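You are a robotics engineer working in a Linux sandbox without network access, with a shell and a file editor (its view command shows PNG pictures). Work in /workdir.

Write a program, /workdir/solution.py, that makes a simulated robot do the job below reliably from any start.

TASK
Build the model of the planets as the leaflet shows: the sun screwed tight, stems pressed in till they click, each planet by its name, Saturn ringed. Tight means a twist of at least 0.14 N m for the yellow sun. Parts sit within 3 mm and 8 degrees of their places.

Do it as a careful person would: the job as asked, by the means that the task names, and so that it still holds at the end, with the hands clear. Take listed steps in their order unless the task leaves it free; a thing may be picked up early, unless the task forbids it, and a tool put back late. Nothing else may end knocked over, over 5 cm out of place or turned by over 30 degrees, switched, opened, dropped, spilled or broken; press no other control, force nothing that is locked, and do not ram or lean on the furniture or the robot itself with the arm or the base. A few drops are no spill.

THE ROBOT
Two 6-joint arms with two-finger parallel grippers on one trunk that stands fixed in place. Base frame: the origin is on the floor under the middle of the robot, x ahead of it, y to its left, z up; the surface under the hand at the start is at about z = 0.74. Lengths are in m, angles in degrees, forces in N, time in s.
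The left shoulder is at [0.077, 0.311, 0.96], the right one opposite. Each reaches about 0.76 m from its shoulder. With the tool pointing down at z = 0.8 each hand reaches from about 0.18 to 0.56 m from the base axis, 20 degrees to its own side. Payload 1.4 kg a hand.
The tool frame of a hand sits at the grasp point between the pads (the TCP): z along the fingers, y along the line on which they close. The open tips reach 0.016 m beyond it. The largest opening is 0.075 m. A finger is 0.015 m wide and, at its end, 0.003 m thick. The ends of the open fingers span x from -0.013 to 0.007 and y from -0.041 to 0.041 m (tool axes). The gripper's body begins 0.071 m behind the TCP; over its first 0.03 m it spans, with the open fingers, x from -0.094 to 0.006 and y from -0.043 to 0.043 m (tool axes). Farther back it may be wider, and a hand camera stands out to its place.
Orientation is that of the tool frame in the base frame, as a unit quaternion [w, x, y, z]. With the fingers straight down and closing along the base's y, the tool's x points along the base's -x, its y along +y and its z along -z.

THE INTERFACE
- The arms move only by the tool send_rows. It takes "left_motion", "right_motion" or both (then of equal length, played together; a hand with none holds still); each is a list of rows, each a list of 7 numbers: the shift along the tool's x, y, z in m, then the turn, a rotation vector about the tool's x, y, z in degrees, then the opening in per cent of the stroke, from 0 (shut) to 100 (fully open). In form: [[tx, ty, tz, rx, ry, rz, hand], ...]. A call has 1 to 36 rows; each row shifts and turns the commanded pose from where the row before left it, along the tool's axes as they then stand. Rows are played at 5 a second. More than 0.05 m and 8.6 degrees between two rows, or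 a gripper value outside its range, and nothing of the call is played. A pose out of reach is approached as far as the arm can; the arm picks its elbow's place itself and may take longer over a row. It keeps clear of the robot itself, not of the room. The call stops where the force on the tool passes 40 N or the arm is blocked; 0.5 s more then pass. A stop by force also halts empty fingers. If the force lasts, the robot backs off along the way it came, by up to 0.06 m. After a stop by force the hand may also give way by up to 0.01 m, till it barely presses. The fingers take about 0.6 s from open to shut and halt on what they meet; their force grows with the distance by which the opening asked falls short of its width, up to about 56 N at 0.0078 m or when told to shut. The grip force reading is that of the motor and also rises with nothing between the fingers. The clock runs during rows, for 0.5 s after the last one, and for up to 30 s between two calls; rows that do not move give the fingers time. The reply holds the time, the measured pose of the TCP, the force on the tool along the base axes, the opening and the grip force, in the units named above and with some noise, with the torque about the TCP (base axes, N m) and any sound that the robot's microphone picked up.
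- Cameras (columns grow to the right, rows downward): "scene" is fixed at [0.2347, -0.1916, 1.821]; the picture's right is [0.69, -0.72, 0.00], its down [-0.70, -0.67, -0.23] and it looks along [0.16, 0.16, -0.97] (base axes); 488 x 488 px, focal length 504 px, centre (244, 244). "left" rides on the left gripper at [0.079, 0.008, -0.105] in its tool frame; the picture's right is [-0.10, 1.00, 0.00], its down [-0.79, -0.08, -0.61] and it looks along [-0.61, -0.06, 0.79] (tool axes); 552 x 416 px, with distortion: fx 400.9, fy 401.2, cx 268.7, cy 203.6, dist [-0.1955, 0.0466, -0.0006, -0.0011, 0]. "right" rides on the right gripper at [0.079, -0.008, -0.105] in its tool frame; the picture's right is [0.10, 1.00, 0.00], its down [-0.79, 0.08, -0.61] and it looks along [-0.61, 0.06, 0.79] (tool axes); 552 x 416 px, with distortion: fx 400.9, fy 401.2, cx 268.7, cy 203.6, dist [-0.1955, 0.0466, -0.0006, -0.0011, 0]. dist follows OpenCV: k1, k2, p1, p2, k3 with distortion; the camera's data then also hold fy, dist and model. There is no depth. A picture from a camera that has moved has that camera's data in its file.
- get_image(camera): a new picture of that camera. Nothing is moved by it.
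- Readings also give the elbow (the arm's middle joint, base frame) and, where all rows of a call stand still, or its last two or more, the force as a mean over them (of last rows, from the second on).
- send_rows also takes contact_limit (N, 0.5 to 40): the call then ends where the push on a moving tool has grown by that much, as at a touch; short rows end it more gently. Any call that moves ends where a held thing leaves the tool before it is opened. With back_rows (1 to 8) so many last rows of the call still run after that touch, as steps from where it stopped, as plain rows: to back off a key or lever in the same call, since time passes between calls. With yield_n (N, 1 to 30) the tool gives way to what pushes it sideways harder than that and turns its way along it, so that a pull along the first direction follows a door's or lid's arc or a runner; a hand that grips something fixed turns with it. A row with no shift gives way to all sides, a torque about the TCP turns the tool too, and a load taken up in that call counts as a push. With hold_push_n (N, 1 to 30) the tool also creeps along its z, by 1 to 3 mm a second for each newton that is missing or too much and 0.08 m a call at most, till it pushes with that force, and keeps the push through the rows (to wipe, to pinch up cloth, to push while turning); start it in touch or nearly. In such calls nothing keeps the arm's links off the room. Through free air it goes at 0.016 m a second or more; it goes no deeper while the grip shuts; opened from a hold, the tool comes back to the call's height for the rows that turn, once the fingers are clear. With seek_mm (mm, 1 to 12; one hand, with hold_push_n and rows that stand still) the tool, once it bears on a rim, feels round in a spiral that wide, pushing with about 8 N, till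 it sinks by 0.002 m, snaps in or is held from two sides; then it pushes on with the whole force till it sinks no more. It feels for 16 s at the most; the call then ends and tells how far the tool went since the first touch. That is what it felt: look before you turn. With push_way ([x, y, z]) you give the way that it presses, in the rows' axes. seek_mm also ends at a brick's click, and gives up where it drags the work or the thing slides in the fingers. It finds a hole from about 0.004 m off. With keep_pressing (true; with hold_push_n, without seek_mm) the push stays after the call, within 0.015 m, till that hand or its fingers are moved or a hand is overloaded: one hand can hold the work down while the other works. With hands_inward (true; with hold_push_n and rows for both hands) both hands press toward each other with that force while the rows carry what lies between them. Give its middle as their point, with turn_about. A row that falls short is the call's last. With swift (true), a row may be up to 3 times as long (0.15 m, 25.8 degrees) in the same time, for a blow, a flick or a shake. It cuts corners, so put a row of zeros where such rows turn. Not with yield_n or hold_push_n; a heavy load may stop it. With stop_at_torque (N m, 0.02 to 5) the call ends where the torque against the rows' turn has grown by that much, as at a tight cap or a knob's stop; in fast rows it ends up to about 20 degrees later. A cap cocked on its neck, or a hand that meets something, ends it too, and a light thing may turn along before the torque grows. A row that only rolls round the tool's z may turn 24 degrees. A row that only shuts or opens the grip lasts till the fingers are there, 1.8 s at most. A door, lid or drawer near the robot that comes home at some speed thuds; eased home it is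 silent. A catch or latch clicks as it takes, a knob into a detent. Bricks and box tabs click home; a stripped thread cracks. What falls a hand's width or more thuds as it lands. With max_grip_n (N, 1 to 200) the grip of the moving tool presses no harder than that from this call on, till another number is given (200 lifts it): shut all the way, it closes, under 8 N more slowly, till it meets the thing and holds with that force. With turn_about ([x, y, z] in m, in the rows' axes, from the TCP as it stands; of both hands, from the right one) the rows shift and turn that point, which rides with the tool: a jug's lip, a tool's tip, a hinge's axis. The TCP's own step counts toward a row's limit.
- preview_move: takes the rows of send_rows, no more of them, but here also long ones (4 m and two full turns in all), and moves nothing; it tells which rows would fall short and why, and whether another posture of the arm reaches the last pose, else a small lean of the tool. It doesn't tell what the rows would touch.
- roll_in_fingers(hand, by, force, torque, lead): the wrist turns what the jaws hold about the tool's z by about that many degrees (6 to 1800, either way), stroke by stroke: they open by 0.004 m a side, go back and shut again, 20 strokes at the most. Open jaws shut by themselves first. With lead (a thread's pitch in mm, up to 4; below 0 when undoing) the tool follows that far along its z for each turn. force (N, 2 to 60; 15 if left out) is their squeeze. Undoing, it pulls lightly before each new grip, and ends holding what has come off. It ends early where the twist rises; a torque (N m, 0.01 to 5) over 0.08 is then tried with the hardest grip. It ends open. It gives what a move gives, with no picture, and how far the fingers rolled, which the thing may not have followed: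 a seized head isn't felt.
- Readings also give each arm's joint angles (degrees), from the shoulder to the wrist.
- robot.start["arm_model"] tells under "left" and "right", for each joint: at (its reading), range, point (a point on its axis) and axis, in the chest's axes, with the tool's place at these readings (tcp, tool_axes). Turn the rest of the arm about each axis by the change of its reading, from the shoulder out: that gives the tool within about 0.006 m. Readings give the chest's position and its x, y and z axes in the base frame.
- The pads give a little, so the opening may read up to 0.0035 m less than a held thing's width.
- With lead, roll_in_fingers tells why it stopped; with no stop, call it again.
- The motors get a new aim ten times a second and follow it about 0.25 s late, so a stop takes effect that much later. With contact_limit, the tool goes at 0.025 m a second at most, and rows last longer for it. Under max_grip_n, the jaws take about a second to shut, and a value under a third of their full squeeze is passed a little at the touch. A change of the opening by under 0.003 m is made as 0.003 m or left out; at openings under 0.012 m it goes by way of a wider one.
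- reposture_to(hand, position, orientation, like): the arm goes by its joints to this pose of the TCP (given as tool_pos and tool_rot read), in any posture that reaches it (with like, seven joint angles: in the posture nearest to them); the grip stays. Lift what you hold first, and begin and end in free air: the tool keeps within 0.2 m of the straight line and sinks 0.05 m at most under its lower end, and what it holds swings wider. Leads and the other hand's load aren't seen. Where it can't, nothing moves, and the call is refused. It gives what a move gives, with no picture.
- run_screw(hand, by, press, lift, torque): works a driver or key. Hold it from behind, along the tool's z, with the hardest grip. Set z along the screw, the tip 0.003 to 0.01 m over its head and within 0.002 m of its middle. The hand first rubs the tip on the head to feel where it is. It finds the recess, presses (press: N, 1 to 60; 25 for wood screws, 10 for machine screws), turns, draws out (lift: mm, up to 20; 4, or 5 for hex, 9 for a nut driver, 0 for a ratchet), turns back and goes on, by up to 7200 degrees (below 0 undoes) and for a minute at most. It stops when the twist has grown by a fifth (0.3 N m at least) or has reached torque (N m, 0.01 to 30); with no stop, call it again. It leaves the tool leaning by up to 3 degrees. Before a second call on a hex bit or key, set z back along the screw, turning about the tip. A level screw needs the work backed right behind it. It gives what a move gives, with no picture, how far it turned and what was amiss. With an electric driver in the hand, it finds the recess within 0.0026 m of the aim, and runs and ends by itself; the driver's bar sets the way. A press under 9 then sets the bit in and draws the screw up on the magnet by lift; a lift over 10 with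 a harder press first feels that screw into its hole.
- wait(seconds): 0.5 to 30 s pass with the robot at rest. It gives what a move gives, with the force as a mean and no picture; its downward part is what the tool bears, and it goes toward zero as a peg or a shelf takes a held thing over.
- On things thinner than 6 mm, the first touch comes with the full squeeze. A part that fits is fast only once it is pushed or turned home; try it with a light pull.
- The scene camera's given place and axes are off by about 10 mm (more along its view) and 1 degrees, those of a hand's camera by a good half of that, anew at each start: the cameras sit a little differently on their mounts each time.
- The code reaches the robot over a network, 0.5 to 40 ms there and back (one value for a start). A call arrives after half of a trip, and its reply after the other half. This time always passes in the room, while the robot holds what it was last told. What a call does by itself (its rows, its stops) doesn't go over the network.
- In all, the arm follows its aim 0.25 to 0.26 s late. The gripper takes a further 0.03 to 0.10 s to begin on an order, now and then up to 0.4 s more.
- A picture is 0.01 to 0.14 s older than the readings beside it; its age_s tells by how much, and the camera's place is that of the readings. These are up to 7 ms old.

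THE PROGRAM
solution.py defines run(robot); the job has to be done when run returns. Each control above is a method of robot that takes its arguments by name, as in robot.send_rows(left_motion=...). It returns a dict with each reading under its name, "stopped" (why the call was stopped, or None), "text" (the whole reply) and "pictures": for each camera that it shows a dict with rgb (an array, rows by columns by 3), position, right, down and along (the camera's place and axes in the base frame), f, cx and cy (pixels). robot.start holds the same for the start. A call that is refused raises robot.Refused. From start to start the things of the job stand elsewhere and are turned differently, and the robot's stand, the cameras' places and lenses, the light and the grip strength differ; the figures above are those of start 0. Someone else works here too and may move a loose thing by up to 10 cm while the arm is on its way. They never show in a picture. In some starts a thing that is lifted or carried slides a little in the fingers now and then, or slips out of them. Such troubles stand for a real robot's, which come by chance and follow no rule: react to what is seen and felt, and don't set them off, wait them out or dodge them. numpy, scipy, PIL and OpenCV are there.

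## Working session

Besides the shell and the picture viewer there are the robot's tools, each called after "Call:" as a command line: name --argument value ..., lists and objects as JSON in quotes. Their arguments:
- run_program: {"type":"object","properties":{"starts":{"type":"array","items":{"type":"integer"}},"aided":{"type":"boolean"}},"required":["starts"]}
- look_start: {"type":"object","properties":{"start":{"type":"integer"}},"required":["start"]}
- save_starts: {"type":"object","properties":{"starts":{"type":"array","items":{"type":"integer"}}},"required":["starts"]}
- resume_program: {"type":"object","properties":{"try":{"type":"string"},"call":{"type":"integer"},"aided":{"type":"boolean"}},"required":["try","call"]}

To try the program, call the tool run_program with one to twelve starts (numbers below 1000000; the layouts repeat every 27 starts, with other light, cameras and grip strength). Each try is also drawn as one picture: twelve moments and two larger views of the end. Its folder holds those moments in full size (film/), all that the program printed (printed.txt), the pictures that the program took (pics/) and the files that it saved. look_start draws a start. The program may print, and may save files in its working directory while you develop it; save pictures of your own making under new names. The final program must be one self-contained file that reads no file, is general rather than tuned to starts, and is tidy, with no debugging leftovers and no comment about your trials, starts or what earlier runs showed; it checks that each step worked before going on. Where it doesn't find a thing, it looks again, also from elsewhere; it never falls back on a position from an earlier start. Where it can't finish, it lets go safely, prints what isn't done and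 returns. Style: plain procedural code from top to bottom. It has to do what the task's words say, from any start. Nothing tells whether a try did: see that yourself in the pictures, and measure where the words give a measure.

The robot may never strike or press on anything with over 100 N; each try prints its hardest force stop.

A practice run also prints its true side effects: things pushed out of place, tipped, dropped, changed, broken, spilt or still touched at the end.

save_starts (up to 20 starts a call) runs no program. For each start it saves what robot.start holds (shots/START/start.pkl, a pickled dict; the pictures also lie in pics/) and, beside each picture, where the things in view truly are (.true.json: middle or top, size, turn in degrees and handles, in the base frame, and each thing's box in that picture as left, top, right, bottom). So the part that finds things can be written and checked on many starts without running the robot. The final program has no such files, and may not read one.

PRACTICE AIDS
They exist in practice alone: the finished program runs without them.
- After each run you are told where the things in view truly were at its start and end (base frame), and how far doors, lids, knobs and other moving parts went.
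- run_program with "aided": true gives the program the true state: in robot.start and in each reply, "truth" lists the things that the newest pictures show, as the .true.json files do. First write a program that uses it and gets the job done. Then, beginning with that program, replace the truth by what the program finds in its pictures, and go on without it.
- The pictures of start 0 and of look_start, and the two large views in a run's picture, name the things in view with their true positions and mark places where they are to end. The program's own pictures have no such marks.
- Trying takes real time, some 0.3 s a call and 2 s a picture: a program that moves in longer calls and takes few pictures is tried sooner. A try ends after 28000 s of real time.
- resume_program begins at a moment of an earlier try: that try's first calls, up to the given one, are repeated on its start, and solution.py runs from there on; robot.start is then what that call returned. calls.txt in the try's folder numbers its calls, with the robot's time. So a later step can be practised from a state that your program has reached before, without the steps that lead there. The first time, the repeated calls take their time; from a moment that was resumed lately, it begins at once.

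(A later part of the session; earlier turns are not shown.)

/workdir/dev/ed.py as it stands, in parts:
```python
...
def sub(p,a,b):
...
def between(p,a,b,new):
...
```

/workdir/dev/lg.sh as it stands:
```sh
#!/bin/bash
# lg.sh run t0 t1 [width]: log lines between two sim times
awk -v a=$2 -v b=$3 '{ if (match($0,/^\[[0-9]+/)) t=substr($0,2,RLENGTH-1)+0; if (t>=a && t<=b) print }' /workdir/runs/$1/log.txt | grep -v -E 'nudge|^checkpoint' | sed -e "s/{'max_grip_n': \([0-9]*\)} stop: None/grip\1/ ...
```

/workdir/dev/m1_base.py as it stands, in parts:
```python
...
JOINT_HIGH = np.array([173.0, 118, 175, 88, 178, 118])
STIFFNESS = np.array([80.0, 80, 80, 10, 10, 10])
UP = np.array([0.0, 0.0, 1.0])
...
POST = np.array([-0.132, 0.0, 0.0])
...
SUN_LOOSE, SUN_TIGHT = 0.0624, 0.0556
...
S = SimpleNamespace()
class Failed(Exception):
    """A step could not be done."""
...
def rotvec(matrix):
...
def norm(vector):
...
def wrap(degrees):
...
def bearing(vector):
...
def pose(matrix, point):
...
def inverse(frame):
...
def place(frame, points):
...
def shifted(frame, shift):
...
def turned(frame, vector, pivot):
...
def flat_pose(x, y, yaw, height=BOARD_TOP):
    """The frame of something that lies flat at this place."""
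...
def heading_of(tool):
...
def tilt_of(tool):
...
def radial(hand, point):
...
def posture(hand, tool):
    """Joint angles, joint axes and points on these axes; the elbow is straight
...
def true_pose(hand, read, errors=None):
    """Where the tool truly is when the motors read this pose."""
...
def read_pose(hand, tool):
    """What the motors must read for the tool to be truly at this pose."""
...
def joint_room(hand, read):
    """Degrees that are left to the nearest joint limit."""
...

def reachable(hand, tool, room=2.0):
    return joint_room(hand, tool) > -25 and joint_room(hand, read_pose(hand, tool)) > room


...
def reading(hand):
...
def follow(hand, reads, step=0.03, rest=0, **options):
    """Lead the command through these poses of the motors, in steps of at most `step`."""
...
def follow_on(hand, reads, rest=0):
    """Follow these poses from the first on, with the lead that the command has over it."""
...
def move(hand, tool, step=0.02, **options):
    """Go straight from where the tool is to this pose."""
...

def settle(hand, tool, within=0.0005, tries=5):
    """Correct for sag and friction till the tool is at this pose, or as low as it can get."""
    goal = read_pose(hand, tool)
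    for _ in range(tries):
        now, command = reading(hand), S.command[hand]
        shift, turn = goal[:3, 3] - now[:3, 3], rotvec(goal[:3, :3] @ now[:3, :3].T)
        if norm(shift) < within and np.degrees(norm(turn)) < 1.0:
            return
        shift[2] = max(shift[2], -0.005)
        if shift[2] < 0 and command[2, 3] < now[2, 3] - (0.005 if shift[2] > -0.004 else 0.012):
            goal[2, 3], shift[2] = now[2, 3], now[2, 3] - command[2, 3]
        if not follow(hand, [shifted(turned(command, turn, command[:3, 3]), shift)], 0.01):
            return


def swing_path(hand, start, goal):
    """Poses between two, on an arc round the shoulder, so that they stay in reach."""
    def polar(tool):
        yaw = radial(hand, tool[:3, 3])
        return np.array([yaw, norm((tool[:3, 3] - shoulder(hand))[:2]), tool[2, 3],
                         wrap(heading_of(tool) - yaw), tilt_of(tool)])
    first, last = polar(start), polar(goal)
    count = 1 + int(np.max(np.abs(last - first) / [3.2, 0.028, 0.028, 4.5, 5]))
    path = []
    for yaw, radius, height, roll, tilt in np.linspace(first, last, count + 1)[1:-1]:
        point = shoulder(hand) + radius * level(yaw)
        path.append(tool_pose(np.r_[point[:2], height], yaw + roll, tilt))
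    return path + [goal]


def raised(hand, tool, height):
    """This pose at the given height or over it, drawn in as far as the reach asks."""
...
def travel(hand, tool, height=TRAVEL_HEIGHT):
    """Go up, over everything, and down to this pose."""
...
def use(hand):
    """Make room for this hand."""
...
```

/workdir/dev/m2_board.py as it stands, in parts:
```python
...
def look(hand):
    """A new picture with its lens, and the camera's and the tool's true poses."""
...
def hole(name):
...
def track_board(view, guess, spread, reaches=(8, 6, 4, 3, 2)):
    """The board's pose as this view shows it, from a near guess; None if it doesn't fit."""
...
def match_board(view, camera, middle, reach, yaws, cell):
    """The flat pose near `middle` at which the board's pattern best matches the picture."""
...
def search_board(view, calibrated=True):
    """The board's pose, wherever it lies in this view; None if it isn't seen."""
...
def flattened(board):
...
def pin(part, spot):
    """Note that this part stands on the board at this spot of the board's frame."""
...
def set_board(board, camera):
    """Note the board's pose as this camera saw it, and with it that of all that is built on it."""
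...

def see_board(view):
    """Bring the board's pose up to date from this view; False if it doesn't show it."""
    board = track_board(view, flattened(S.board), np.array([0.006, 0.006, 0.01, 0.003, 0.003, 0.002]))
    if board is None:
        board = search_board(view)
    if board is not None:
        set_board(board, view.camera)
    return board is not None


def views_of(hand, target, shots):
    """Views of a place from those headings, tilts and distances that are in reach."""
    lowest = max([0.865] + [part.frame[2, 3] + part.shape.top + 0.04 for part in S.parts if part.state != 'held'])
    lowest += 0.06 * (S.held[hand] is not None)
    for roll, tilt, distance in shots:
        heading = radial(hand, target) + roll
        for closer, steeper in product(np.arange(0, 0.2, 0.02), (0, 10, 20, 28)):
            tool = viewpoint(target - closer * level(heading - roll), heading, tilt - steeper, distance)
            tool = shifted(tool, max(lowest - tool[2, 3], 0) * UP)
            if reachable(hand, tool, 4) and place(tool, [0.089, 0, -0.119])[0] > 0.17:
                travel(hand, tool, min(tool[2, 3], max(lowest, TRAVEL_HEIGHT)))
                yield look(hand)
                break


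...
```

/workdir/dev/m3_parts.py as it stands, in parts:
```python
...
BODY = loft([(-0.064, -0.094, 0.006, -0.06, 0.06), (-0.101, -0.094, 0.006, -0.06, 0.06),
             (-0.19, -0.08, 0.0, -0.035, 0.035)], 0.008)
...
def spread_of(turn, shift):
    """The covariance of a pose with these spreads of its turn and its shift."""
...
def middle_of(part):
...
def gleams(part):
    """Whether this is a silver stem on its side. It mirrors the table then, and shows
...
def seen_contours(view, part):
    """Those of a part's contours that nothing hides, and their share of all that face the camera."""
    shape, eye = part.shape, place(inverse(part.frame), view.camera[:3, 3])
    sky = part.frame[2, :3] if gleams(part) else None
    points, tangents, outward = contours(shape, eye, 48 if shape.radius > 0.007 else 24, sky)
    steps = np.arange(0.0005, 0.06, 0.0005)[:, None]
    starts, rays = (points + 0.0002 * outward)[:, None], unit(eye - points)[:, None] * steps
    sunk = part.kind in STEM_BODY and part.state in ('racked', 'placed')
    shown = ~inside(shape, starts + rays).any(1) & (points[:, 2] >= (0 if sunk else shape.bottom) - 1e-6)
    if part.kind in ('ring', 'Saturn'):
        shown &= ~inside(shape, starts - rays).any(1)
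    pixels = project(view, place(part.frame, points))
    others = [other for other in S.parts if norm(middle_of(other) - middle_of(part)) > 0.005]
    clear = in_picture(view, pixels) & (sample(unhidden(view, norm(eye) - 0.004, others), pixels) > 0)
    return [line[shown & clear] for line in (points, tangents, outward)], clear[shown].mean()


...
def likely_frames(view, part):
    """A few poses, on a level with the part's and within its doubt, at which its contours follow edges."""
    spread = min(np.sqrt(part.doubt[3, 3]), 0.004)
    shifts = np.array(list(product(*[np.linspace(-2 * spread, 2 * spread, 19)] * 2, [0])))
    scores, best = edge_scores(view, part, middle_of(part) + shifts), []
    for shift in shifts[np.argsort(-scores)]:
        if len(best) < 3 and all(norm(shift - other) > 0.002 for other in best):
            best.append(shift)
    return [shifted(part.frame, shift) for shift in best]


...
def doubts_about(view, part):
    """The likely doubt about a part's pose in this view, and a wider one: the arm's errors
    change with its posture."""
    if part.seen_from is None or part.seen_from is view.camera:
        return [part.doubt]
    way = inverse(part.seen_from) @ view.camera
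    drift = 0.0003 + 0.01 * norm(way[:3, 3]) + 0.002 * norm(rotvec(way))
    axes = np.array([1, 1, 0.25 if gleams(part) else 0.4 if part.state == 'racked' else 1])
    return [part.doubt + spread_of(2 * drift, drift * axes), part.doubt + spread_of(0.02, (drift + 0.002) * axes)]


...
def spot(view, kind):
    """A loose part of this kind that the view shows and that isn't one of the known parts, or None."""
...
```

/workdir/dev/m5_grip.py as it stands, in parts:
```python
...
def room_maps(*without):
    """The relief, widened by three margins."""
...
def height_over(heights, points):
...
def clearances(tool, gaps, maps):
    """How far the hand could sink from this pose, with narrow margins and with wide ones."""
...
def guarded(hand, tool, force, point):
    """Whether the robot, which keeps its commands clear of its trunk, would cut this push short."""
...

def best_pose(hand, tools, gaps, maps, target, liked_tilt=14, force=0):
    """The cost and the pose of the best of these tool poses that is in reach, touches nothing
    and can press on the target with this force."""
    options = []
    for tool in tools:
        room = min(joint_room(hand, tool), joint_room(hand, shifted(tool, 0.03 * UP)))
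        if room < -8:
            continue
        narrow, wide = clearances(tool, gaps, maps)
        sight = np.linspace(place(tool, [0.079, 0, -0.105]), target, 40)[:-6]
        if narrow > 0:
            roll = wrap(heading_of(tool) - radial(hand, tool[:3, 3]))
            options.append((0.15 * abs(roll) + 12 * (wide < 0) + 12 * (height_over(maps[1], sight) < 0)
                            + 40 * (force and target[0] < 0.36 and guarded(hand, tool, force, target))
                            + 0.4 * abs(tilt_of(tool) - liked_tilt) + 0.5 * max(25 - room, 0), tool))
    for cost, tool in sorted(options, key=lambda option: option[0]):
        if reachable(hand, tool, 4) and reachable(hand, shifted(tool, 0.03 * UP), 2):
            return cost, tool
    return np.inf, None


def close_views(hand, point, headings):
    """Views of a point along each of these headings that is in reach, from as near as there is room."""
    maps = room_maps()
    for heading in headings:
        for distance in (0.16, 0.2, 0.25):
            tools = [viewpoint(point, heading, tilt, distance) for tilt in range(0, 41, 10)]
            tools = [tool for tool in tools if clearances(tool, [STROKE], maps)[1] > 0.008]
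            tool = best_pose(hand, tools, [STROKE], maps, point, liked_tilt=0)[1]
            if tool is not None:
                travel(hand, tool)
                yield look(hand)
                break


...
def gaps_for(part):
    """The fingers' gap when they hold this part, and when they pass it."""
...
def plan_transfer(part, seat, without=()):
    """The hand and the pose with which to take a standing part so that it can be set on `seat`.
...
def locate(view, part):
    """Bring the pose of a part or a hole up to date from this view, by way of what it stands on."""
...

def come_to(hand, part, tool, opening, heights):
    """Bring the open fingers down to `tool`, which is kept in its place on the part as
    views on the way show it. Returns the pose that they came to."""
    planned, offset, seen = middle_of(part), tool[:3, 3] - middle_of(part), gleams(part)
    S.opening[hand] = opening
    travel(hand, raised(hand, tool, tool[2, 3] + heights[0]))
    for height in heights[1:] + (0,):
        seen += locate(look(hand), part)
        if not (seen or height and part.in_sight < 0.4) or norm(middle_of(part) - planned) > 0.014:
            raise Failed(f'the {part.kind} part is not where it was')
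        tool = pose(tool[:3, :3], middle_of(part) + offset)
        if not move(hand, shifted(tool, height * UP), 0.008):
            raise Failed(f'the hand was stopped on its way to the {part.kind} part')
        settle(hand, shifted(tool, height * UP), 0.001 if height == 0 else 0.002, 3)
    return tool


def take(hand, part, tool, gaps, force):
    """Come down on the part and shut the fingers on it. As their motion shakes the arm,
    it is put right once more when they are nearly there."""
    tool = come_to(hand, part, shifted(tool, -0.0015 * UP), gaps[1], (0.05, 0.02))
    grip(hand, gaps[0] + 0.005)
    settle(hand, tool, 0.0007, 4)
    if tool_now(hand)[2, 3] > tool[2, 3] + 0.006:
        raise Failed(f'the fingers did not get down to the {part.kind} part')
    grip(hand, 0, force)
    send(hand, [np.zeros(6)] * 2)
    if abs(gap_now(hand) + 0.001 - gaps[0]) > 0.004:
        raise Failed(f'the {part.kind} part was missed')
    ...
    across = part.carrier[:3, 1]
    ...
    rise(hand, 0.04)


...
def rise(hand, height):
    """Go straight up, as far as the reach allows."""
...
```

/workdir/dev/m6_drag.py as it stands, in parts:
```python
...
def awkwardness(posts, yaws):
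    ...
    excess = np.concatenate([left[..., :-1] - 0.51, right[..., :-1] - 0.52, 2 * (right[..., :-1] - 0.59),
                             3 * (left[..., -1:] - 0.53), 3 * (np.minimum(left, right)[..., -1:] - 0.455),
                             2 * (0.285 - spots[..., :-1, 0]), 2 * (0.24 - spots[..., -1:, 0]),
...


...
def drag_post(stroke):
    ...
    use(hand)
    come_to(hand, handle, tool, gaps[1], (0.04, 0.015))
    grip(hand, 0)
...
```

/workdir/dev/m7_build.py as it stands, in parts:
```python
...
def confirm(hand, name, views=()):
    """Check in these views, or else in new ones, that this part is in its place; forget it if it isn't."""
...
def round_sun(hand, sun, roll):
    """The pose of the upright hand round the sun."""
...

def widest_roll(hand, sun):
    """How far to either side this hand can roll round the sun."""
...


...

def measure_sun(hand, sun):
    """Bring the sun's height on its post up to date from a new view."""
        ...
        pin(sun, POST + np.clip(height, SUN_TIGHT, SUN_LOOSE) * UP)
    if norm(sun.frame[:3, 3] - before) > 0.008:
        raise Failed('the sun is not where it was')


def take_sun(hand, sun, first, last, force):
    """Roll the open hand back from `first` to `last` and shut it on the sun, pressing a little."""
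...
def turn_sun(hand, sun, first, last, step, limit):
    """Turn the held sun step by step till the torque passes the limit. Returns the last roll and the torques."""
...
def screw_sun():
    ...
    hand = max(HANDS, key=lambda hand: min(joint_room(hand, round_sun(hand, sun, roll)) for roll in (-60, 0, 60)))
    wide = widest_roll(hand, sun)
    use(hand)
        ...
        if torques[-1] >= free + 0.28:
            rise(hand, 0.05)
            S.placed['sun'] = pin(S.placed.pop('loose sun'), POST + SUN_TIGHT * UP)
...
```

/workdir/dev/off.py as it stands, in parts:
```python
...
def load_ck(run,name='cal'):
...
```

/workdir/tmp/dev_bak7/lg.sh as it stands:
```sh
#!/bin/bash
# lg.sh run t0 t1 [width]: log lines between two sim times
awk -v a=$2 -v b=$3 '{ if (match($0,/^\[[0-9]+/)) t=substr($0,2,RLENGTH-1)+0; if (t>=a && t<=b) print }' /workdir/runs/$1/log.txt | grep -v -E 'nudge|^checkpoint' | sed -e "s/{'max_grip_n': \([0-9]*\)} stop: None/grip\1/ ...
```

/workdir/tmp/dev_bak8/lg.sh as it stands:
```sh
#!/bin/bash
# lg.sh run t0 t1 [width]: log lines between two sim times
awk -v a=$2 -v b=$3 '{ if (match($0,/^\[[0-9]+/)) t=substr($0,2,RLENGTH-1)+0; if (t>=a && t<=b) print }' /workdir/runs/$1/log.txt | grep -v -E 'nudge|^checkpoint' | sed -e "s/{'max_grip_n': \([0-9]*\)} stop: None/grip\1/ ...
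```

```bash
cd /workdir; dev/lg.sh 050_start175 472 1400 165 | sed 's/  */ /g' | grep -E "turn|FAILED|DONE" | cut -c1-120 | awk 'NR<26 || NR>58'; python3 dev/ov.py 3 1 050_start175:48 51 77 105 118 135
```

```text
[472 c317] turn (105, -105, 30) -105 [0.06 0.04 0.09 0.05 0.12 0.07 0.07] h 61.1 yaw -8.7
[497 c332] turn (105, -105, 30) -105 [0.11 0.11 0.1 0.07 0.06 0.09 0.1 ] h 60.1 yaw -8.9
[522 c346] turn (105, -105, 30) -105 [0.05 0.07 0.07 0.07 0.06 0.08 0.07] h 59.7 yaw -8.8
[546 c360] turn (105, -105, 30) -105 [0.06 0.11 0.07 0.09 0.04 0.02 0.09] h 59.2 yaw -8.7
[570 c374] turn (105, -105, 30) -105 [0.07 0.06 0.07 0.09 0.07 0.04 0.08] h 58.6 yaw -8.9
[594 c388] turn (105, -105, 30) -105 [0.09 0.11 0.07 0.04 0.09 0.09 0.1 ] h 58.2 yaw -8.9
[618 c402] turn (105, -105, 30) -105 [0.06 0.02 0.1 0.04 0.08 0.09 0.08] h 58.1 yaw -8.8
[634 c418] turn (105, -105, 30) -105 [-0.02 -0.1 -0.03 -0.05 0.01 0.03 -0.01] h 57.0 yaw -8.7
[649 c434] turn (105, -105, 30) -105 [0.03 0.03 0. 0.02 0.02 0.01 0.01] h 57.0 yaw -8.7
[663 c450] turn (105, -105, 30) -105 [ 0.03 0.02 0.01 0.03 0. -0.01 0.03] h 57.0 yaw -8.7
[678 c466] turn (105, -105, 30) -105 [0.04 0.03 0.1 0.04 0.02 0.04 0.05] h 57.0 yaw -8.7
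[693 c482] turn (105, -105, 30) -105 [0.03 0.04 0.06 0.01 0.06 0.02 0. ] h 57.0 yaw -8.7
[708 c498] turn (105, -105, 30) -105 [-0.02 -0.03 0. -0.06 -0.03 0. -0.02] h 57.0 yaw -8.7
[723 c514] turn (105, -105, 30) -105 [ 0.03 0.01 0.04 0. 0. -0.01 0.05] h 57.0 yaw -8.7
[737 c530] turn (105, -105, 30) -105 [0.01 0.05 0.07 0.02 0.03 0.09 0. ] h 57.0 yaw -8.7
[752 c546] turn (105, -105, 30) -105 [ 0. -0.02 0. -0.03 -0.02 0. -0.01] h 57.0 yaw -8.7
[767 c562] turn (105, -105, 30) -105 [0.02 0. 0. 0.01 0.02 0.02 0.02] h 57.0 yaw -8.7
[781 c578] turn (105, -105, 30) -105 [0.05 0.01 0.04 0.05 0.02 0.02 0.07] h 57.0 yaw -8.7
[796 c594] turn (105, -105, 30) -105 [-0.01 -0.04 -0.01 -0.03 0. -0.05 -0.02] h 57.0 yaw -8.7
[811 c610] turn (105, -105, 30) -105 [ 0.05 0.04 0.03 0.03 -0.01 -0.01 0.03] h 57.0 yaw -8.7
[811 c610] FAILED the sun did not come tight screw_sun<traced<persist<persist<run
[853 c639] turn (105, -105, 30) -105 [0.08 0.07 0.09 0.13 0.1 0.06 0.12] h 57.4 yaw -8.5
[866 c655] turn (105, -105, 30) -105 [-0.03 0. -0.06 -0.07 -0.05 -0.01 0.03] h 56.7 yaw -8.3
[881 c671] turn (105, -105, 30) -105 [-0.01 -0.02 0.01 0.04 -0.01 0.01 0.02] h 56.7 yaw -8.3
[896 c687] turn (105, -105, 30) -105 [ 0. -0.05 0. 0. -0.02 -0.08 -0.02] h 56.7 yaw -8.3
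```

View /workdir/tmp/a.png

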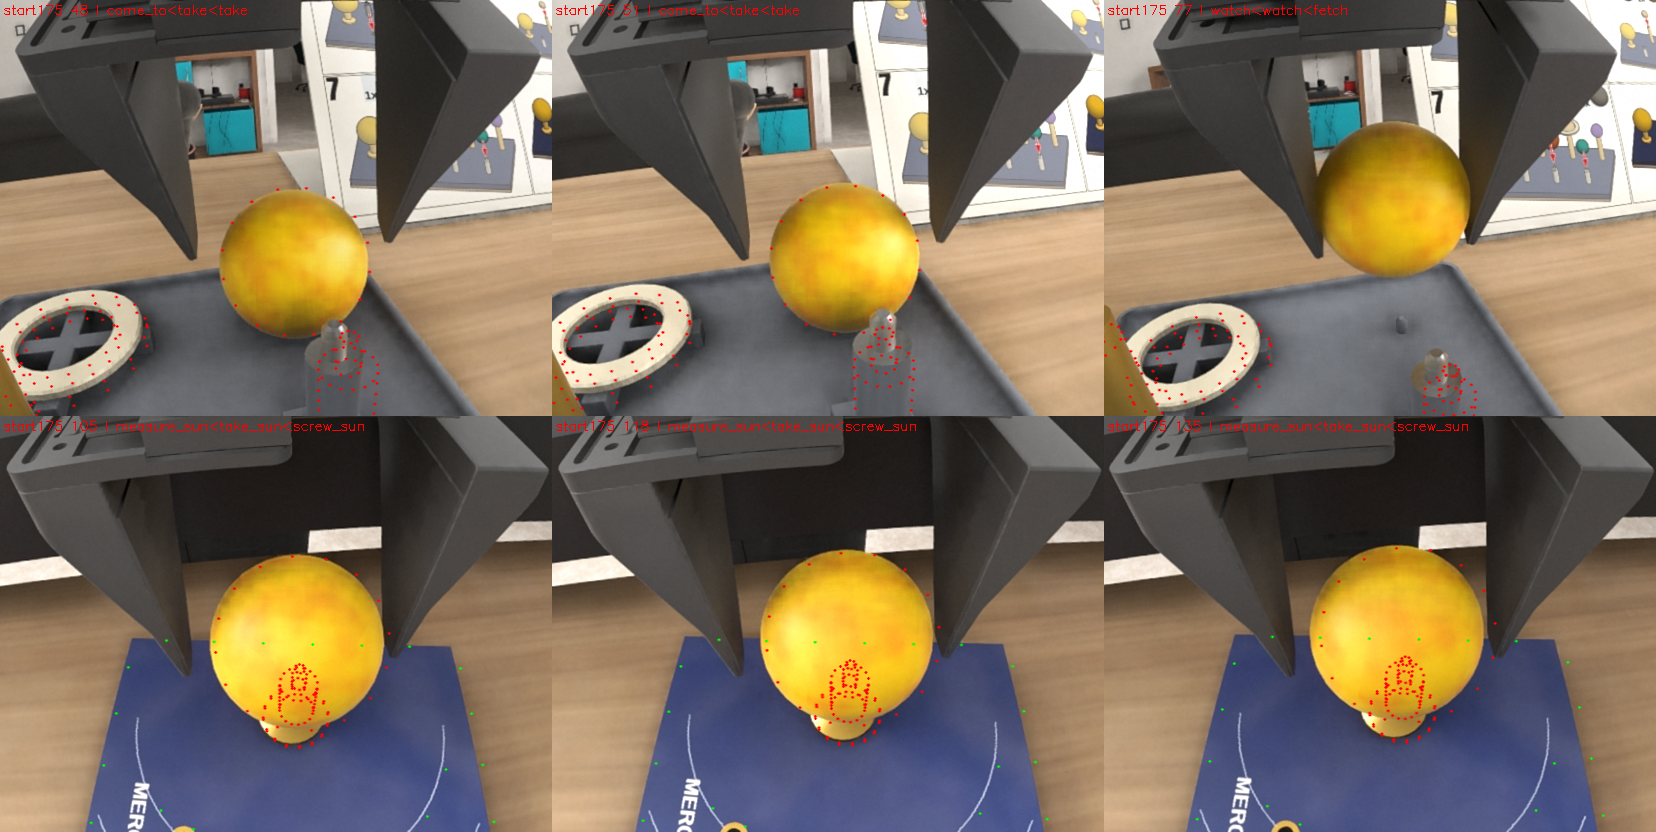

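```bash
cd /workdir; dev/lg.sh 050_start175 594 665 185 | sed 's/  */ /g'; sed -n '389,436p' runs/050_start175/calls.txt | tr '\n' ';' | sed 's/ s send_rows//g'; echo; grep -E "^\[2(1[5-9]|2[0-5]|4[0-7]) " runs/050_start175/log.txt | sed 's/  */ /g'| cut -c1-200; cat dev/xlog.py
```

```text
[594 c388] l grip200 F [-0.2, 1.2, 1.1] gap 0.0722 tool [239.2 35.5 820.3] tilt0.7 cmd-read [-0.8 -0.6 1.2]
[594 c388] turn (105, -105, 30) -105 [0.09 0.11 0.07 0.04 0.09 0.09 0.1 ] h 58.2 yaw -8.9
[602 c390] v97 sun/placed ok q0.73 s1.00 at[236.7 34. 817.4] d[0.5 0.1 0.3] lean0.0 intool[-2.2 -0.8 -0.2]
[604 c392] l grip8 F [1.2, -0.4, -0.5] gap 0.0526 tool [234.7 32.7 821.4] tilt-0.2 cmd-read [-0.5 -2. 4.4]
[618 c402] l grip200 F [0.7, -0.7, 0.8] gap 0.0715 tool [238.4 34.5 820.6] tilt0.6 cmd-read [-0.8 -0.5 0.5]
[618 c402] turn (105, -105, 30) -105 [0.06 0.02 0.1 0.04 0.08 0.09 0.08] h 58.1 yaw -8.8
[620 c404] v98 sun/placed ok q0.94 s1.00 at[236.6 34.5 816.8] d[-0.4 -0.6 0.6] lean0.0 intool[-2.1 -0.1 1.7]
[626 c408] l grip8 F [-0.3, -1.6, 0.2] gap 0.0526 tool [237.3 34.3 817.3] tilt0.1 cmd-read [-10.3 -1.9 21.6]
[634 c418] l grip200 F [-0.2, 1.8, 1.4] gap 0.0717 tool [233.9 32.9 816.5] tilt-1.6 cmd-read [2. 0.4 0.9]
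[634 c418] turn (105, -105, 30) -105 [-0.02 -0.1 -0.03 -0.05 0.01 0.03 -0.01] h 57.0 yaw -8.7
[641 c424] l grip8 F [0.1, 0.4, 0.0] gap 0.0517 tool [228.9 33.6 813. ] tilt-1.0 cmd-read [18.2 5.9 32.1]
[649 c434] l grip200 F [0.1, 0.3, 0.3] gap 0.0715 tool [228.3 33. 813.3] tilt-1.0 cmd-read [ 0.6 0.6 -0.3]
[649 c434] turn (105, -105, 30) -105 [0.03 0.03 0. 0.02 0.02 0.01 0.01] h 57.0 yaw -8.7
[656 c440] l grip8 F [0.7, -0.9, 1.0] gap 0.0519 tool [228. 33.1 813.7] tilt-1.1 cmd-read [18.9 12.1 27.2]
[663 c450] l grip200 F [0.6, -1.1, 0.7] gap 0.072 tool [228.4 32.4 813.6] tilt-1.2 cmd-read [-0.5 0.7 0.1]
[663 c450] turn (105, -105, 30) -105 [ 0.03 0.02 0.01 0.03 0. -0.01 0.03] h 57.0 yaw -8.7
389 601.5;390 601.5 s get_image;391 602.4;392 604.5;393 605.2;394 606.7;395 608.2;396 609.9;397 611.7;398 613.2;399 614.7;400 616.2;401 617.1;402 618.2;403 619.8;404 619.8 s get_image;405 621.8;406 622.5;407 623.2;408 626.0;409 626.8;410 627.5;411 628.2;412 628.9;413 629.6;414 630.4;415 631.1;416 631.8;417 632.7;418 633.8;419 634.6;420 634.6 s get_image;421 637.5;422 638.2;423 638.9;424 641.2;425 641.9;426 642.7;427 643.4;428 644.1;429 644.8;430 645.5;431 646.2;432 647.0;433 647.7;434 648.8;435 649.5;436 649.5 s get_image;
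[215 c133] travel l [631.3 144.1 822.2] head-5 tilt30 room24
[215 c134] v47 sun/loose ok q1.00 s1.00 at[636.7 147.4 773. ] d[-1. 3.8 -2.8] lean0.0 intool[21.5 4.4 47.8]
[218 c137] v48 sun/loose ok q0.83 s1.00 at[636.8 148.2 771.9] d[0.5 0.8 0.9] lean0.0 intool[ 6.7 -0.7 22.3]
[222 c142] l {'max_grip_n': 200} stop: None F [-3.0, 1.6, 0.2] gap 0.0587 tool [632.3 147.7 775.7] tilt30.0 cmd-read [ 0.6 -0.6 1.5] []
[225 c146] FAILED the fingers did not get down to the sun part take<take<fetch<set_sun<screw_sun
[244 c164] l {'max_grip_n': 200} stop: None F [2.7, -1.4, 0.1] gap 0.0587 tool [630.4 145.3 779.1] tilt29.9 cmd-read [ 0.8 2.5 -2.1] []
[247 c168] FAILED the fingers did not get down to the sun part take<take<fetch<set_sun<screw_sun
_nudge=nudge
def nudge(h,shift,*a,**o):
    r=_nudge(h,shift,*a,**o)
    if S.held[h] is not None and hasattr(S,'tgt'): _log('  nudge',_mm(shift),'off',_mm(-miss_of(h,*S.tgt)),'F',S.reply[h+'_ft_force'])
    return r
_insert=insert
def insert(hand,target,rim,depth):
    S.tgt=target,rim; t0=S.reply['t']; _insert(hand,target,rim,depth); _log('IN',S.held[hand].kind,round(S.reply['t']-t0))
_push=push
def push(h,b,f,sway=0):
    r=_push(h,b,f,sway); st(f'push{f}/{sway}',h,S.tgt[0],S.tgt[1]-S.held[h].shape.bottom); return r
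_has_sunk=has_sunk
def has_sunk(h,t,r,d,o):
    x=_has_sunk(h,t,r,d,o); _log('sunk?',x,_mm(-miss_of(h,t,r)),'est',_mm(middle_of(carry(h))),'true',_true(carry(h))); return x
def _true(p):
    c=[t for t in (_RAW[1] or []) if isinstance(t,dict) and 'centre' in t]
    t=min(c,key=lambda t:norm(np.array(t['centre'])-middle_of(p)),default=None)
    return t and (t['name'],t['centre'],t['tilt'])
```

```bash
cd /workdir; for r in 050_start177 050_start176 050_start180; do echo == $r; grep -v -E "nudge|^checkp" runs/$r/log.txt | grep -B4 FAILED | sed -e "s/{'max_grip_n': \([0-9]*\)} stop: None/grip\1/" -e 's/  */ /g' | cut -c1-170; done;  grep -v -E "nudge|^checkp" runs/050_start175/log.txt | grep -B4 "FAILED.*Jup" | sed -e "s/{'max_grip_n': \([0-9]*\)} stop: None/grip\1/" -e 's/  */ /g' | cut -c1-170
```

```text
== 050_start177
[201 c101] board [463.5 108.4 762. ] -165.4 parts post[591 142 762] long[453 496 787] long[498 496 787] long[544 495 787] long[590 494 786] short[497 425 772] short[543 4
[201 c101] DONE take_stock 201 s, wall 275
[213 c105] travel l [585. 143.5 830.3] head-17 tilt20 room25
[213 c106] v46 post/placed FAIL q0.18 s1.00 at[591.3 141.6 762. ] d[0. 0. 0.] lean0.0 intool[16.3 1.9 66.9]
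[213 c106] FAILED the post part is not where it was come_to<drag_post<drag_post<bring_board_near<traced
--
[573 c349] l grip8 F [-1.0, 1.0, 0.1] gap 0.0526 tool [497.7 135.7 823.5] tilt0.1 cmd-read [5.5 0.4 2.2] []
[581 c355] l grip200 F [0.8, 0.0, -0.3] gap 0.0723 tool [495.2 131.6 823.9] tilt0.9 cmd-read [1.7 1.1 1.5] []
[581 c355] turn (105, -105, 30) 15 [0.07 0.11 0.23] h 55.8 yaw -158.6
[582 c357] v75 sun/placed FAIL q0.18 s0.46 at[497.8 137.8 817.6] d[0. 0. 0.] lean0.0 intool[-2.1 6.4 6.2]
[582 c357] FAILED the sun is not where it was measure_sun<take_sun<screw_sun<traced<persist
--
[954 c703] travel l [577.1 422.2 835.7] head13 tilt15 room19
[954 c704] v152 short/racked ok q0.56 s0.60 at[590. 416. 757.5] d[-0.6 -9.1 1.1] lean1.1 intool[11.7 -6.2 79.7]
[958 c709] v153 short/racked ok q0.56 s1.00 at[588. 413. 761.3] d[ 1.6 -2.5 -4.4] lean0.2 intool[ 6.6 -3.7 42.1]
[962 c714] l grip200 F [1.1, -0.2, 0.2] gap 0.0168 tool [582.4 410.2 789.7] tilt15.0 cmd-read [-2.2 1.3 -6.3] []
[966 c718] FAILED the fingers did not get down to the short part take<take<fetch<set_stem<traced
--
[1582 c1224] travel r [ 642.9 -111.9 819.8] head18 tilt35 room27
[1582 c1225] v284 Jupiter/loose ok q0.94 s1.00 at[ 649.1 -109.1 769.4] d[-1.4 0.7 -0.5] lean0.0 intool[22.9 1.4 47.6]
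[1586 c1230] v285 Jupiter/loose ok q0.96 s1.00 at[ 649.3 -108.4 770.1] d[-0.7 0.6 -0.4] lean0.0 intool[ 3.4 1.5 18.1]
[1590 c1235] r grip200 F [4.4, 1.7, -0.2] gap 0.0494 tool [ 641.2 -111.2 776.2] tilt34.5 cmd-read [-0. 0.5 -0.9] []
[1594 c1239] FAILED the fingers did not get down to the Jupiter part take<take<fetch<set_planet<traced
== 050_start176
[1018 c755] v169 short/loose ok q0.89 s0.78 at[417.1 376.5 747.8] d[-0.4 -1.1 -1.6] lean91.1 intool[-52. 1.1 55.2]
[1019 c757] v170 short/loose ok q0.88 s1.00 at[416.3 377. 748.8] d[ 0.8 0.5 -1. ] lean90.4 intool[-48.7 0.6 26.5]
[1024 c762] l grip200 F [0.3, -0.5, 1.4] gap 0.0106 tool [368.4 380.7 757.9] tilt0.5 cmd-read [-6.8 -0.8 -1.4] []
[1028 c767] l grip20 F [0.6, 1.5, 0.8] gap 0.0 tool [366.7 380.3 758. ] tilt-0.4 cmd-read [-1.3 -0.6 -2. ] []
[1029 c768] FAILED the short part was missed take<take<lay_out<take_lying<stand_up
== 050_start180
[185 c94] l grip200 F [-1.3, 0.0, 0.1] gap 0.0397 tool [444.5 124. 787.6] tilt13.7 cmd-read [-0.3 -2.5 2.4] []
[190 c98] DRAG [-83.1 -34.4] got [-85.5 -31.7] turn plan 15.9 got 15.8 awk 21.9
[193 c99] travel l [446.3 126.1 830.2] head-24 tilt15 room48
[193 c100] v43 post/placed FAIL q0.00 s0.00 at[373.1 130.8 760.7] d[0. 0. 0.] lean0.0 intool[ 85.9 -23.6 50.1]
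[193 c100] FAILED the post part is not where it was come_to<drag_post<drag_post<bring_board_near<traced
[2060 c1774] travel r [ 638.9 -366.1 819. ] head-7 tilt25 room16
[2060 c1775] v341 Jupiter/loose ok q0.94 s1.00 at[ 644.8 -365.2 767.8] d[-1.1 1.5 -1.1] lean0.0 intool[19.7 1.1 51.6]
[2061 c1777] v342 Jupiter/loose ok q0.98 s1.00 at[ 644.8 -364.2 767.2] d[0.3 1. 0.5] lean0.0 intool[ 6.2 1.9 23.8]
[2066 c1782] r grip200 F [3.9, -0.1, 0.6] gap 0.0491 tool [ 638.8 -363.3 765.7] tilt24.7 cmd-read [0.3 0.9 5.2] []
[2069 c1786] FAILED the fingers did not get down to the Jupiter part take<take<fetch<set_planet<traced
```

```bash
cd /workdir; python3 dev/tr.py 050_start177 "planet board" "planet ring" | cut -c1-200 | head -30; python3 dev/ov.py 3 1 050_start177:46 47 74 75 152 153
```

```text
start177 planet board t8:[0.451, 0.116, 0.77]/0 t247:[0.361, 0.095, 0.77]/0
start177 planet ring t8:[0.632, 0.51, 0.755]/0
```

View /workdir/tmp/a.png

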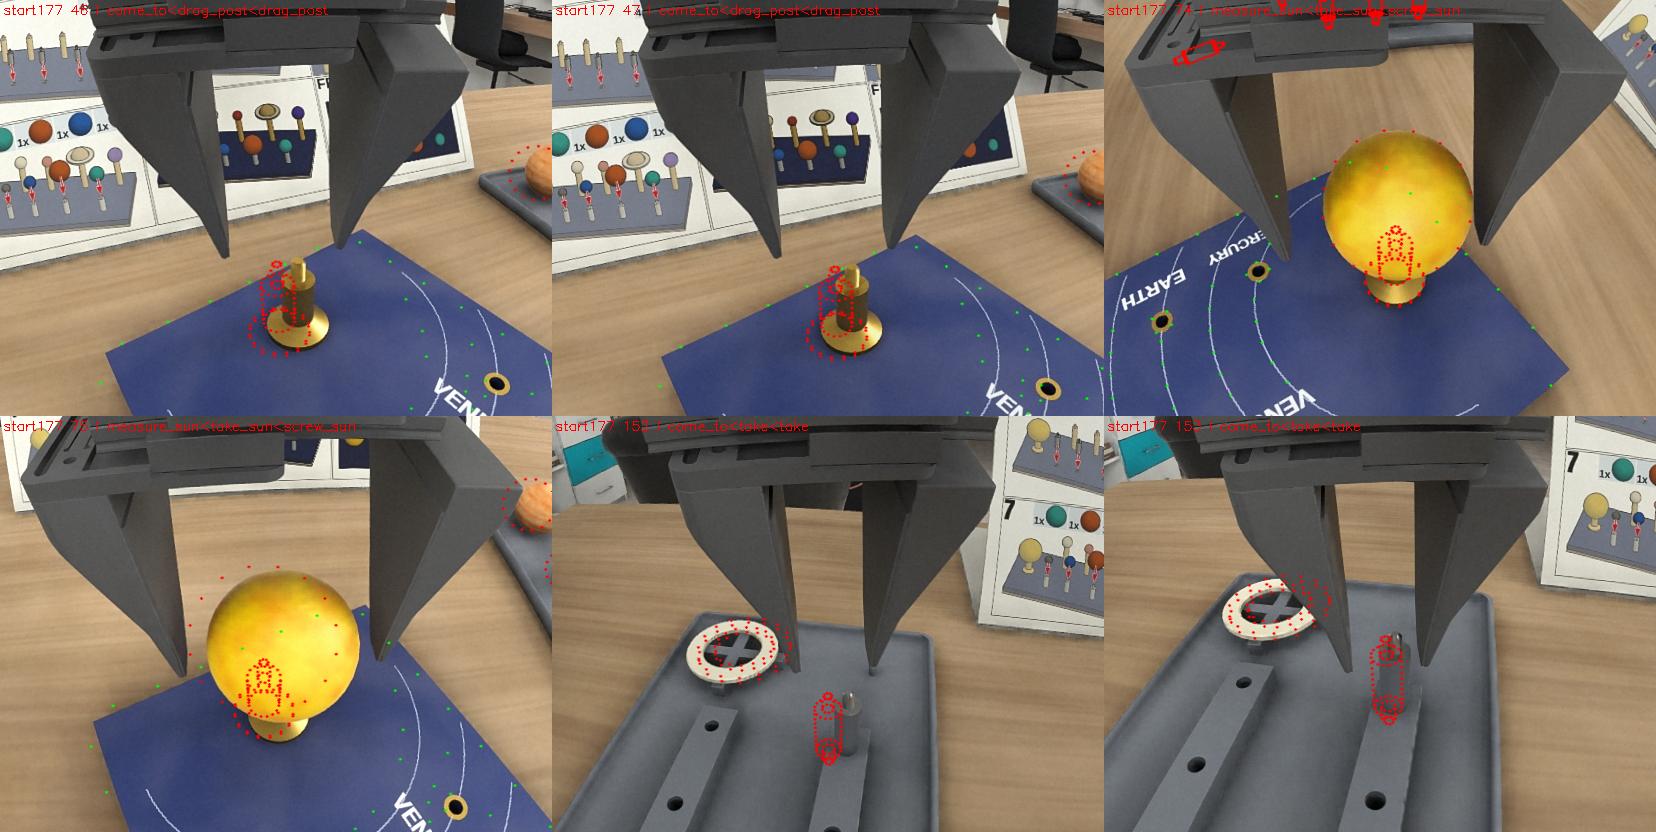

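```bash
cd /workdir/dev; cat ed.py; python3 - <<'E'
exec(open('/workdir/dev/ed.py').read())
p='/workdir/dev/m1_base.py'
sub(p,"""STIFFNESS = np""","""STRETCHED_ELBOW = 52
STIFFNESS = np""")
sub(p,'''def reachable(hand''','''def stretch(hand, read):
    """Degrees by which the elbow is straighter than is good: the arm's errors then grow beyond those calibrated."""
    return max(STRETCHED_ELBOW - posture(hand, read)[0][2], 0)


def reachable(hand''')
between(p,'def settle(','def swing_path','''def settle(hand, tool, within):
    """Correct for sag and friction till the tool is at this pose, or as low as it can get.
    The longer that takes, the less exact it need be."""
    goal = read_pose(hand, tool)
    for slack in 1 + 0.06 * np.arange(9) ** 2:
        now, command = reading(hand), S.command[hand]
        shift, turn = goal[:3, 3] - now[:3, 3], rotvec(goal[:3, :3] @ now[:3, :3].T)
        if norm(shift) < slack * within and np.degrees(norm(turn)) < slack or norm((command - now)[:2, 3]) > 0.012:
            return
        shift[2] = max(shift[2], -0.005)
        if shift[2] < 0 and command[2, 3] < now[2, 3] - (0.005 if shift[2] > -0.004 else 0.012):
            goal[2, 3], shift[2] = now[2, 3], now[2, 3] - command[2, 3]
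        if not follow(hand, [shifted(turned(command, turn, command[:3, 3]), shift)], 0.01):
            return


''')
E
grep -n "settle(" m*.py; sed -n '/^def settle/,/^def swing/p' m1_base.py | tail -6
```

```text
import os; os.chdir('/workdir/dev')
def sub(p,a,b):
    s=open(p).read(); assert s.count(a)==1,(p,a,s.count(a)); open(p,'w').write(s.replace(a,b))
def between(p,a,b,new):
    s=open(p).read(); i=s.index(a); j=s.index(b,i); open(p,'w').write(s[:i]+new+s[j:])
m1_base.py:330:def settle(hand, tool, within):
m1_base.py:381:            return settle(hand, tool, 0.005, 2)
m5_grip.py:178:        settle(hand, shifted(tool, height * UP), 0.001 if height == 0 else 0.002, 3)
m5_grip.py:187:    settle(hand, tool, 0.0007, 4)
m6_lying.py:45:            settle(hand, tool, 0.0015, 3)
m7_build.py:121:    settle(hand, round_sun(hand, sun, last), 0.001, 3)
            goal[2, 3], shift[2] = now[2, 3], now[2, 3] - command[2, 3]
        if not follow(hand, [shifted(turned(command, turn, command[:3, 3]), shift)], 0.01):
            return


def swing_path(hand, start, goal):
```

```bash
cd /workdir/dev; python3 - <<'E'
exec(open('/workdir/dev/ed.py').read())
sub('m1_base.py','settle(hand, tool, 0.005, 2)','settle(hand, tool, 0.005)')
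sub('m5_grip.py','settle(hand, tool, 0.0007, 4)','settle(hand, tool, 0.0008)')
sub('m6_lying.py','settle(hand, tool, 0.0015, 3)','settle(hand, tool, 0.0015)')
sub('m7_build.py','last), 0.001, 3)','last), 0.0012)')

p='m2_board.py'
between(p,'def see_board(','def views_of','''def see_board(view):
    """Bring the board's pose up to date from this view; False if it doesn't show it."""
    spread = np.array([0.006, 0.006, 0.01, 0.003, 0.003, 0.002])
    board = track_board(view, flattened(S.board), spread)
    if board is None:
        yaws = bearing(S.board[:3, 0]) + np.arange(-3, 3.1, 1.5)
        board = track_board(view, flat_pose(*match_board(view, view.camera, S.board[:3, 3], 0.024, yaws, 0.002)), spread)
    if board is None:
        board = search_board(view)
    if board is not None:
        set_board(board, view.camera)
    return board is not None


''')
sub(p,"if reachable(hand, tool, 4) and place(tool, [0.089, 0, -0.119])[0] > 0.17:",
      "if (reachable(hand, tool, 4) and not stretch(hand, read_pose(hand, tool))\n                    and place(tool, [0.089, 0, -0.119])[0] > 0.17):")

p='m3_parts.py'
sub(p,"others = [other for other in S.parts if norm(middle_of(other) - middle_of(part)) > 0.005]",
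      "others = [other for other in S.parts\n              if norm(middle_of(other) - middle_of(part)) > (0.02 if other.kind == part.kind else 0.005)]")
sub(p,"spread = min(np.sqrt(part.doubt[3, 3]), 0.004)","spread = min(np.sqrt(part.doubt[3, 3]), 0.007)")
sub(p,"""    return [part.doubt + spread_of(2 * drift, drift * axes), part.doubt + spread_of(0.02, (drift + 0.002) * axes)]""",
"""    wider = drift + 0.002 + 0.0003 * stretch(view.hand, view.read)
    return [part.doubt + spread_of(2 * drift, drift * axes), part.doubt + spread_of(0.02, wider * axes)]""")

p='m5_grip.py'
between(p,'def best_pose(','def close_views','''def near_trunk(tool):
    """Whether the gripper's body comes so near the trunk that the robot would hold it back."""
    body = place(tool, BODY)
    return np.any((body[:, 0] < 0.155) & (body[:, 2] < 0.91))


def best_pose(hand, tools, gaps, maps, target, liked_tilt=14, force=0):
    """The cost and the pose of the best of these tool poses that is in reach, touches nothing
    and can press on the target with this force."""
    options = []
    for tool in tools:
        if joint_room(hand, tool) < -8 or near_trunk(tool):
            continue
        narrow, wide = clearances(tool, gaps, maps)
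        if narrow > 0:
            read = tool @ inverse(true_pose(hand, tool)) @ tool
            lifted, sight = shifted(read, 0.03 * UP), np.linspace(place(tool, [0.079, 0, -0.105]), target, 40)[:-6]
            room = min(joint_room(hand, read), joint_room(hand, lifted))
            roll = wrap(heading_of(tool) - radial(hand, tool[:3, 3]))
            options.append((0.15 * abs(roll) + 0.4 * abs(tilt_of(tool) - liked_tilt)
                            + 0.5 * max(25 - room, 0) + 0.06 * stretch(hand, lifted) ** 2
                            + 12 * (wide < 0) + 12 * (height_over(maps[1], sight) < 0)
                            + 40 * (force and target[0] < 0.36 and guarded(hand, tool, force, target)), tool))
    for cost, tool in sorted(options, key=lambda option: option[0]):
        if reachable(hand, tool, 4) and reachable(hand, shifted(tool, 0.03 * UP), 2):
            return cost, tool
    return np.inf, None


''')
between(p,'def come_to(','def take(','''def come_to(hand, part, tool, opening, height):
    """Bring the open fingers down from this height to `tool`, which is kept in its place on the part
    as views on the way show it. Returns the pose that they came to."""
    planned, offset, seen = middle_of(part), tool[:3, 3] - middle_of(part), gleams(part)
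    S.opening[hand] = opening
    travel(hand, raised(hand, tool, tool[2, 3] + height))
    leeway = 0.014 + 0.0008 * stretch(hand, reading(hand))
    while height:
        before = middle_of(part)
        seen += locate(look(hand), part)
        if not (seen or height > 0.03 and part.in_sight < 0.4) or norm(middle_of(part) - planned) > leeway:
            raise Failed(f'the {part.kind} part is not where it was')
        unsteady = norm((middle_of(part) - before)[:2]) > 0.003
        height = 0.4 * height * (height > (0.01 if unsteady else 0.03))
        tool = pose(tool[:3, :3], middle_of(part) + offset)
        if not move(hand, shifted(tool, height * UP), 0.008):
            raise Failed(f'the hand was stopped on its way to the {part.kind} part')
        settle(hand, shifted(tool, height * UP), 0.002 if height else 0.0015)
    return tool


''')
sub(p,"gaps[1], (0.05, 0.02))","gaps[1], 0.05)")
sub('m6_drag.py',"gaps[1], (0.04, 0.015))","gaps[1], 0.04)")
sub('m6_drag.py',"[..., -1:] - 0.455)","[..., -1:] - 0.445)")

p='m7_build.py'
between(p,'def widest_roll(','def measure_sun','''def roll_limit(hand, sun, way):
    """How far this hand can roll round the sun, anticlockwise (1) or clockwise (-1)."""
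    for roll in range(45, 106, 15):
        tool = round_sun(hand, sun, way * roll)
        if not reachable(hand, tool, 7) or near_trunk(tool):
            return way * (roll - 15)
    return way * roll


def roll_round(hand, sun, first, last, rest=0):
    """Roll the hand about the sun's axis; returns the torque against a clockwise turn."""
    reads = [read_pose(hand, round_sun(hand, sun, roll)) for roll in np.linspace(first, last, 2 + int(abs(last - first) / 6.5))]
    if not follow_on(hand, reads, rest) or np.degrees(norm(rotvec(inverse(reads[-1]) @ reading(hand)))) > 20:
        raise Failed('the hand was stopped at the sun')
    return S.reply[hand + '_ft_torque'][2]


''')
between(p,'    wide = widest_roll','            rise(hand, 0.05)','''    first, last = roll_limit(hand, sun, 1), roll_limit(hand, sun, -1)
    use(hand)
    if not fresh:
        confirm(hand, 'loose sun')
    come_to(hand, sun, round_sun(hand, sun, first), 0.072, 0.05)
    pin(sun, sun.spot)
    roll, running = first, [0.07] * 3
    for _ in range(4800 // (first - last)):
        take_sun(hand, sun, roll, first, 8)
        free = np.median(running)
        roll, torques = turn_sun(hand, sun, first, last, 30, free + 0.12)
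        running += torques
        if torques[-1] < free + 0.12:
            continue
        start = max(roll, last + 55)
        take_sun(hand, sun, roll, start, 25)
        if sun.spot[2] > SUN_TIGHT + 0.003:
            roll = turn_sun(hand, sun, start, first, first - last, np.inf)[0]
            continue
        roll, torques = turn_sun(hand, sun, start, start - 45, 1.2, free + 0.28)
        if torques[-1] >= free + 0.28:
''')
sub(p,"- before) > 0.008:","- before) > 0.015:")
E
cat > pl.py <<'E'
# planned take poses at ck_bring_board_near: tilt/roll/elbow(read at grasp)
exec(open('/workdir/dev/off.py').read())
for run in sys.argv[1:]:
    run=os.path.basename(run)
    if not os.path.exists(f'/workdir/runs/{run}/ck_bring_board_near.pkl'): continue
    o=[]
    for ck,k in (('bring_board_near','sun'),('set_planet_Neptune','ring'),('set_planet_Mars','Saturn'),('set_planet_Earth','Jupiter')):
        try: load_ck(run,ck)
        except FileNotFoundError: continue
        if not hasattr(S,'seen'): S.seen=S.bare|True
        p=[q for q in S.parts if q.kind==k][0]; seat=place(S.board,POST+SUN_LOOSE*UP if k=='sun' else hole('Jupiter')+0.05*UP if k=='Jupiter' else hole('Saturn')+0.077*UP)
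        t0=time.time()
        h,t=plan_transfer(p,seat,[q for q in S.parts if norm((q.frame[:3,3]-seat)[:2])<0.01])
        o.append(f"{k} t{tilt_of(t):.0f} r{wrap(heading_of(t)-radial(h,t[:3,3])):.0f} e{posture(h,read_pose(h,t))[0][2]:.0f} w{clearances(t,gaps_for(p),room_maps(p))[1]*1e3:.0f}")
    print(run[4:],' | '.join(o),round(time.time()-t0,1))
E
python3 pl.py ../runs/049* ../runs/050* ../runs/044*
```

```text
start163 sun t30 r10 e59 w8 | ring t25 r-30 e49 w-6 | Saturn t30 r-10 e53 w0 | Jupiter t30 r0 e53 w3 0.5
start165 sun t30 r0 e55 w7 | ring t35 r30 e55 w1 | Saturn t30 r0 e56 w2 | Jupiter t30 r0 e54 w5 0.6
start168 sun t25 r-0 e50 w10 | ring t40 r41 e66 w0 | Saturn t30 r0 e53 w4 | Jupiter t30 r0 e55 w7 0.5
start169 sun t25 r0 e54 w8 | ring t25 r20 e48 w-5 | Saturn t30 r-40 e47 w0 | Jupiter t30 r0 e54 w4 0.6
start170 sun t25 r0 e53 w9 | ring t35 r30 e65 w2 | Saturn t35 r30 e63 w1 | Jupiter t30 r0 e55 w3 0.6
start171 sun t25 r0 e59 w7 | ring t35 r30 e71 w0 | Saturn t30 r0 e59 w3 | Jupiter t30 r0 e54 w3 0.6
start173 sun t30 r0 e60 w7 | ring t30 r41 e54 w2 | Saturn t30 r0 e56 w2 | Jupiter t25 r0 e43 w4 0.6
start175 sun t30 r10 e48 w6 | ring t25 r-30 e47 w-4 | Saturn t35 r0 e58 w5 | Jupiter t30 r0 e56 w3 0.6
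start176 sun t30 r0 e60 w7 | ring t30 r10 e48 w-5 | Saturn t30 r0 e55 w3 | Jupiter t35 r0 e55 w4 0.5
start177 sun t35 r30 e48 w1 | ring t35 r0 e49 w3 | Saturn t30 r0 e53 w4 | Jupiter t35 r0 e49 w4 0.5
start179 sun t25 r0 e55 w7 0.6
start180 sun t30 r0 e58 w6 | ring t30 r30 e52 w-3 | Saturn t30 r-20 e60 w0 | Jupiter t25 r0 e48 w4 0.6Traceback (most recent call last):
  File "/workdir/dev/pl.py", line 13, in <module>
    h,t=plan_transfer(p,seat,[q for q in S.parts if norm((q.frame[:3,3]-seat)[:2])<0.01])
        ~~~~~~~~~~~~~^^^^^^^^^^^^^^^^^^^^^^^^^^^^^^^^^^^^^^^^^^^^^^^^^^^^^^^^^^^^^^^^^^^^
  File "/workdir/dev/m5_grip.py", line 117, in plan_transfer
    raise Failed(f'no hand can bring the {part.kind} part to its place')
Failed: no hand can bring the ring part to its place
```

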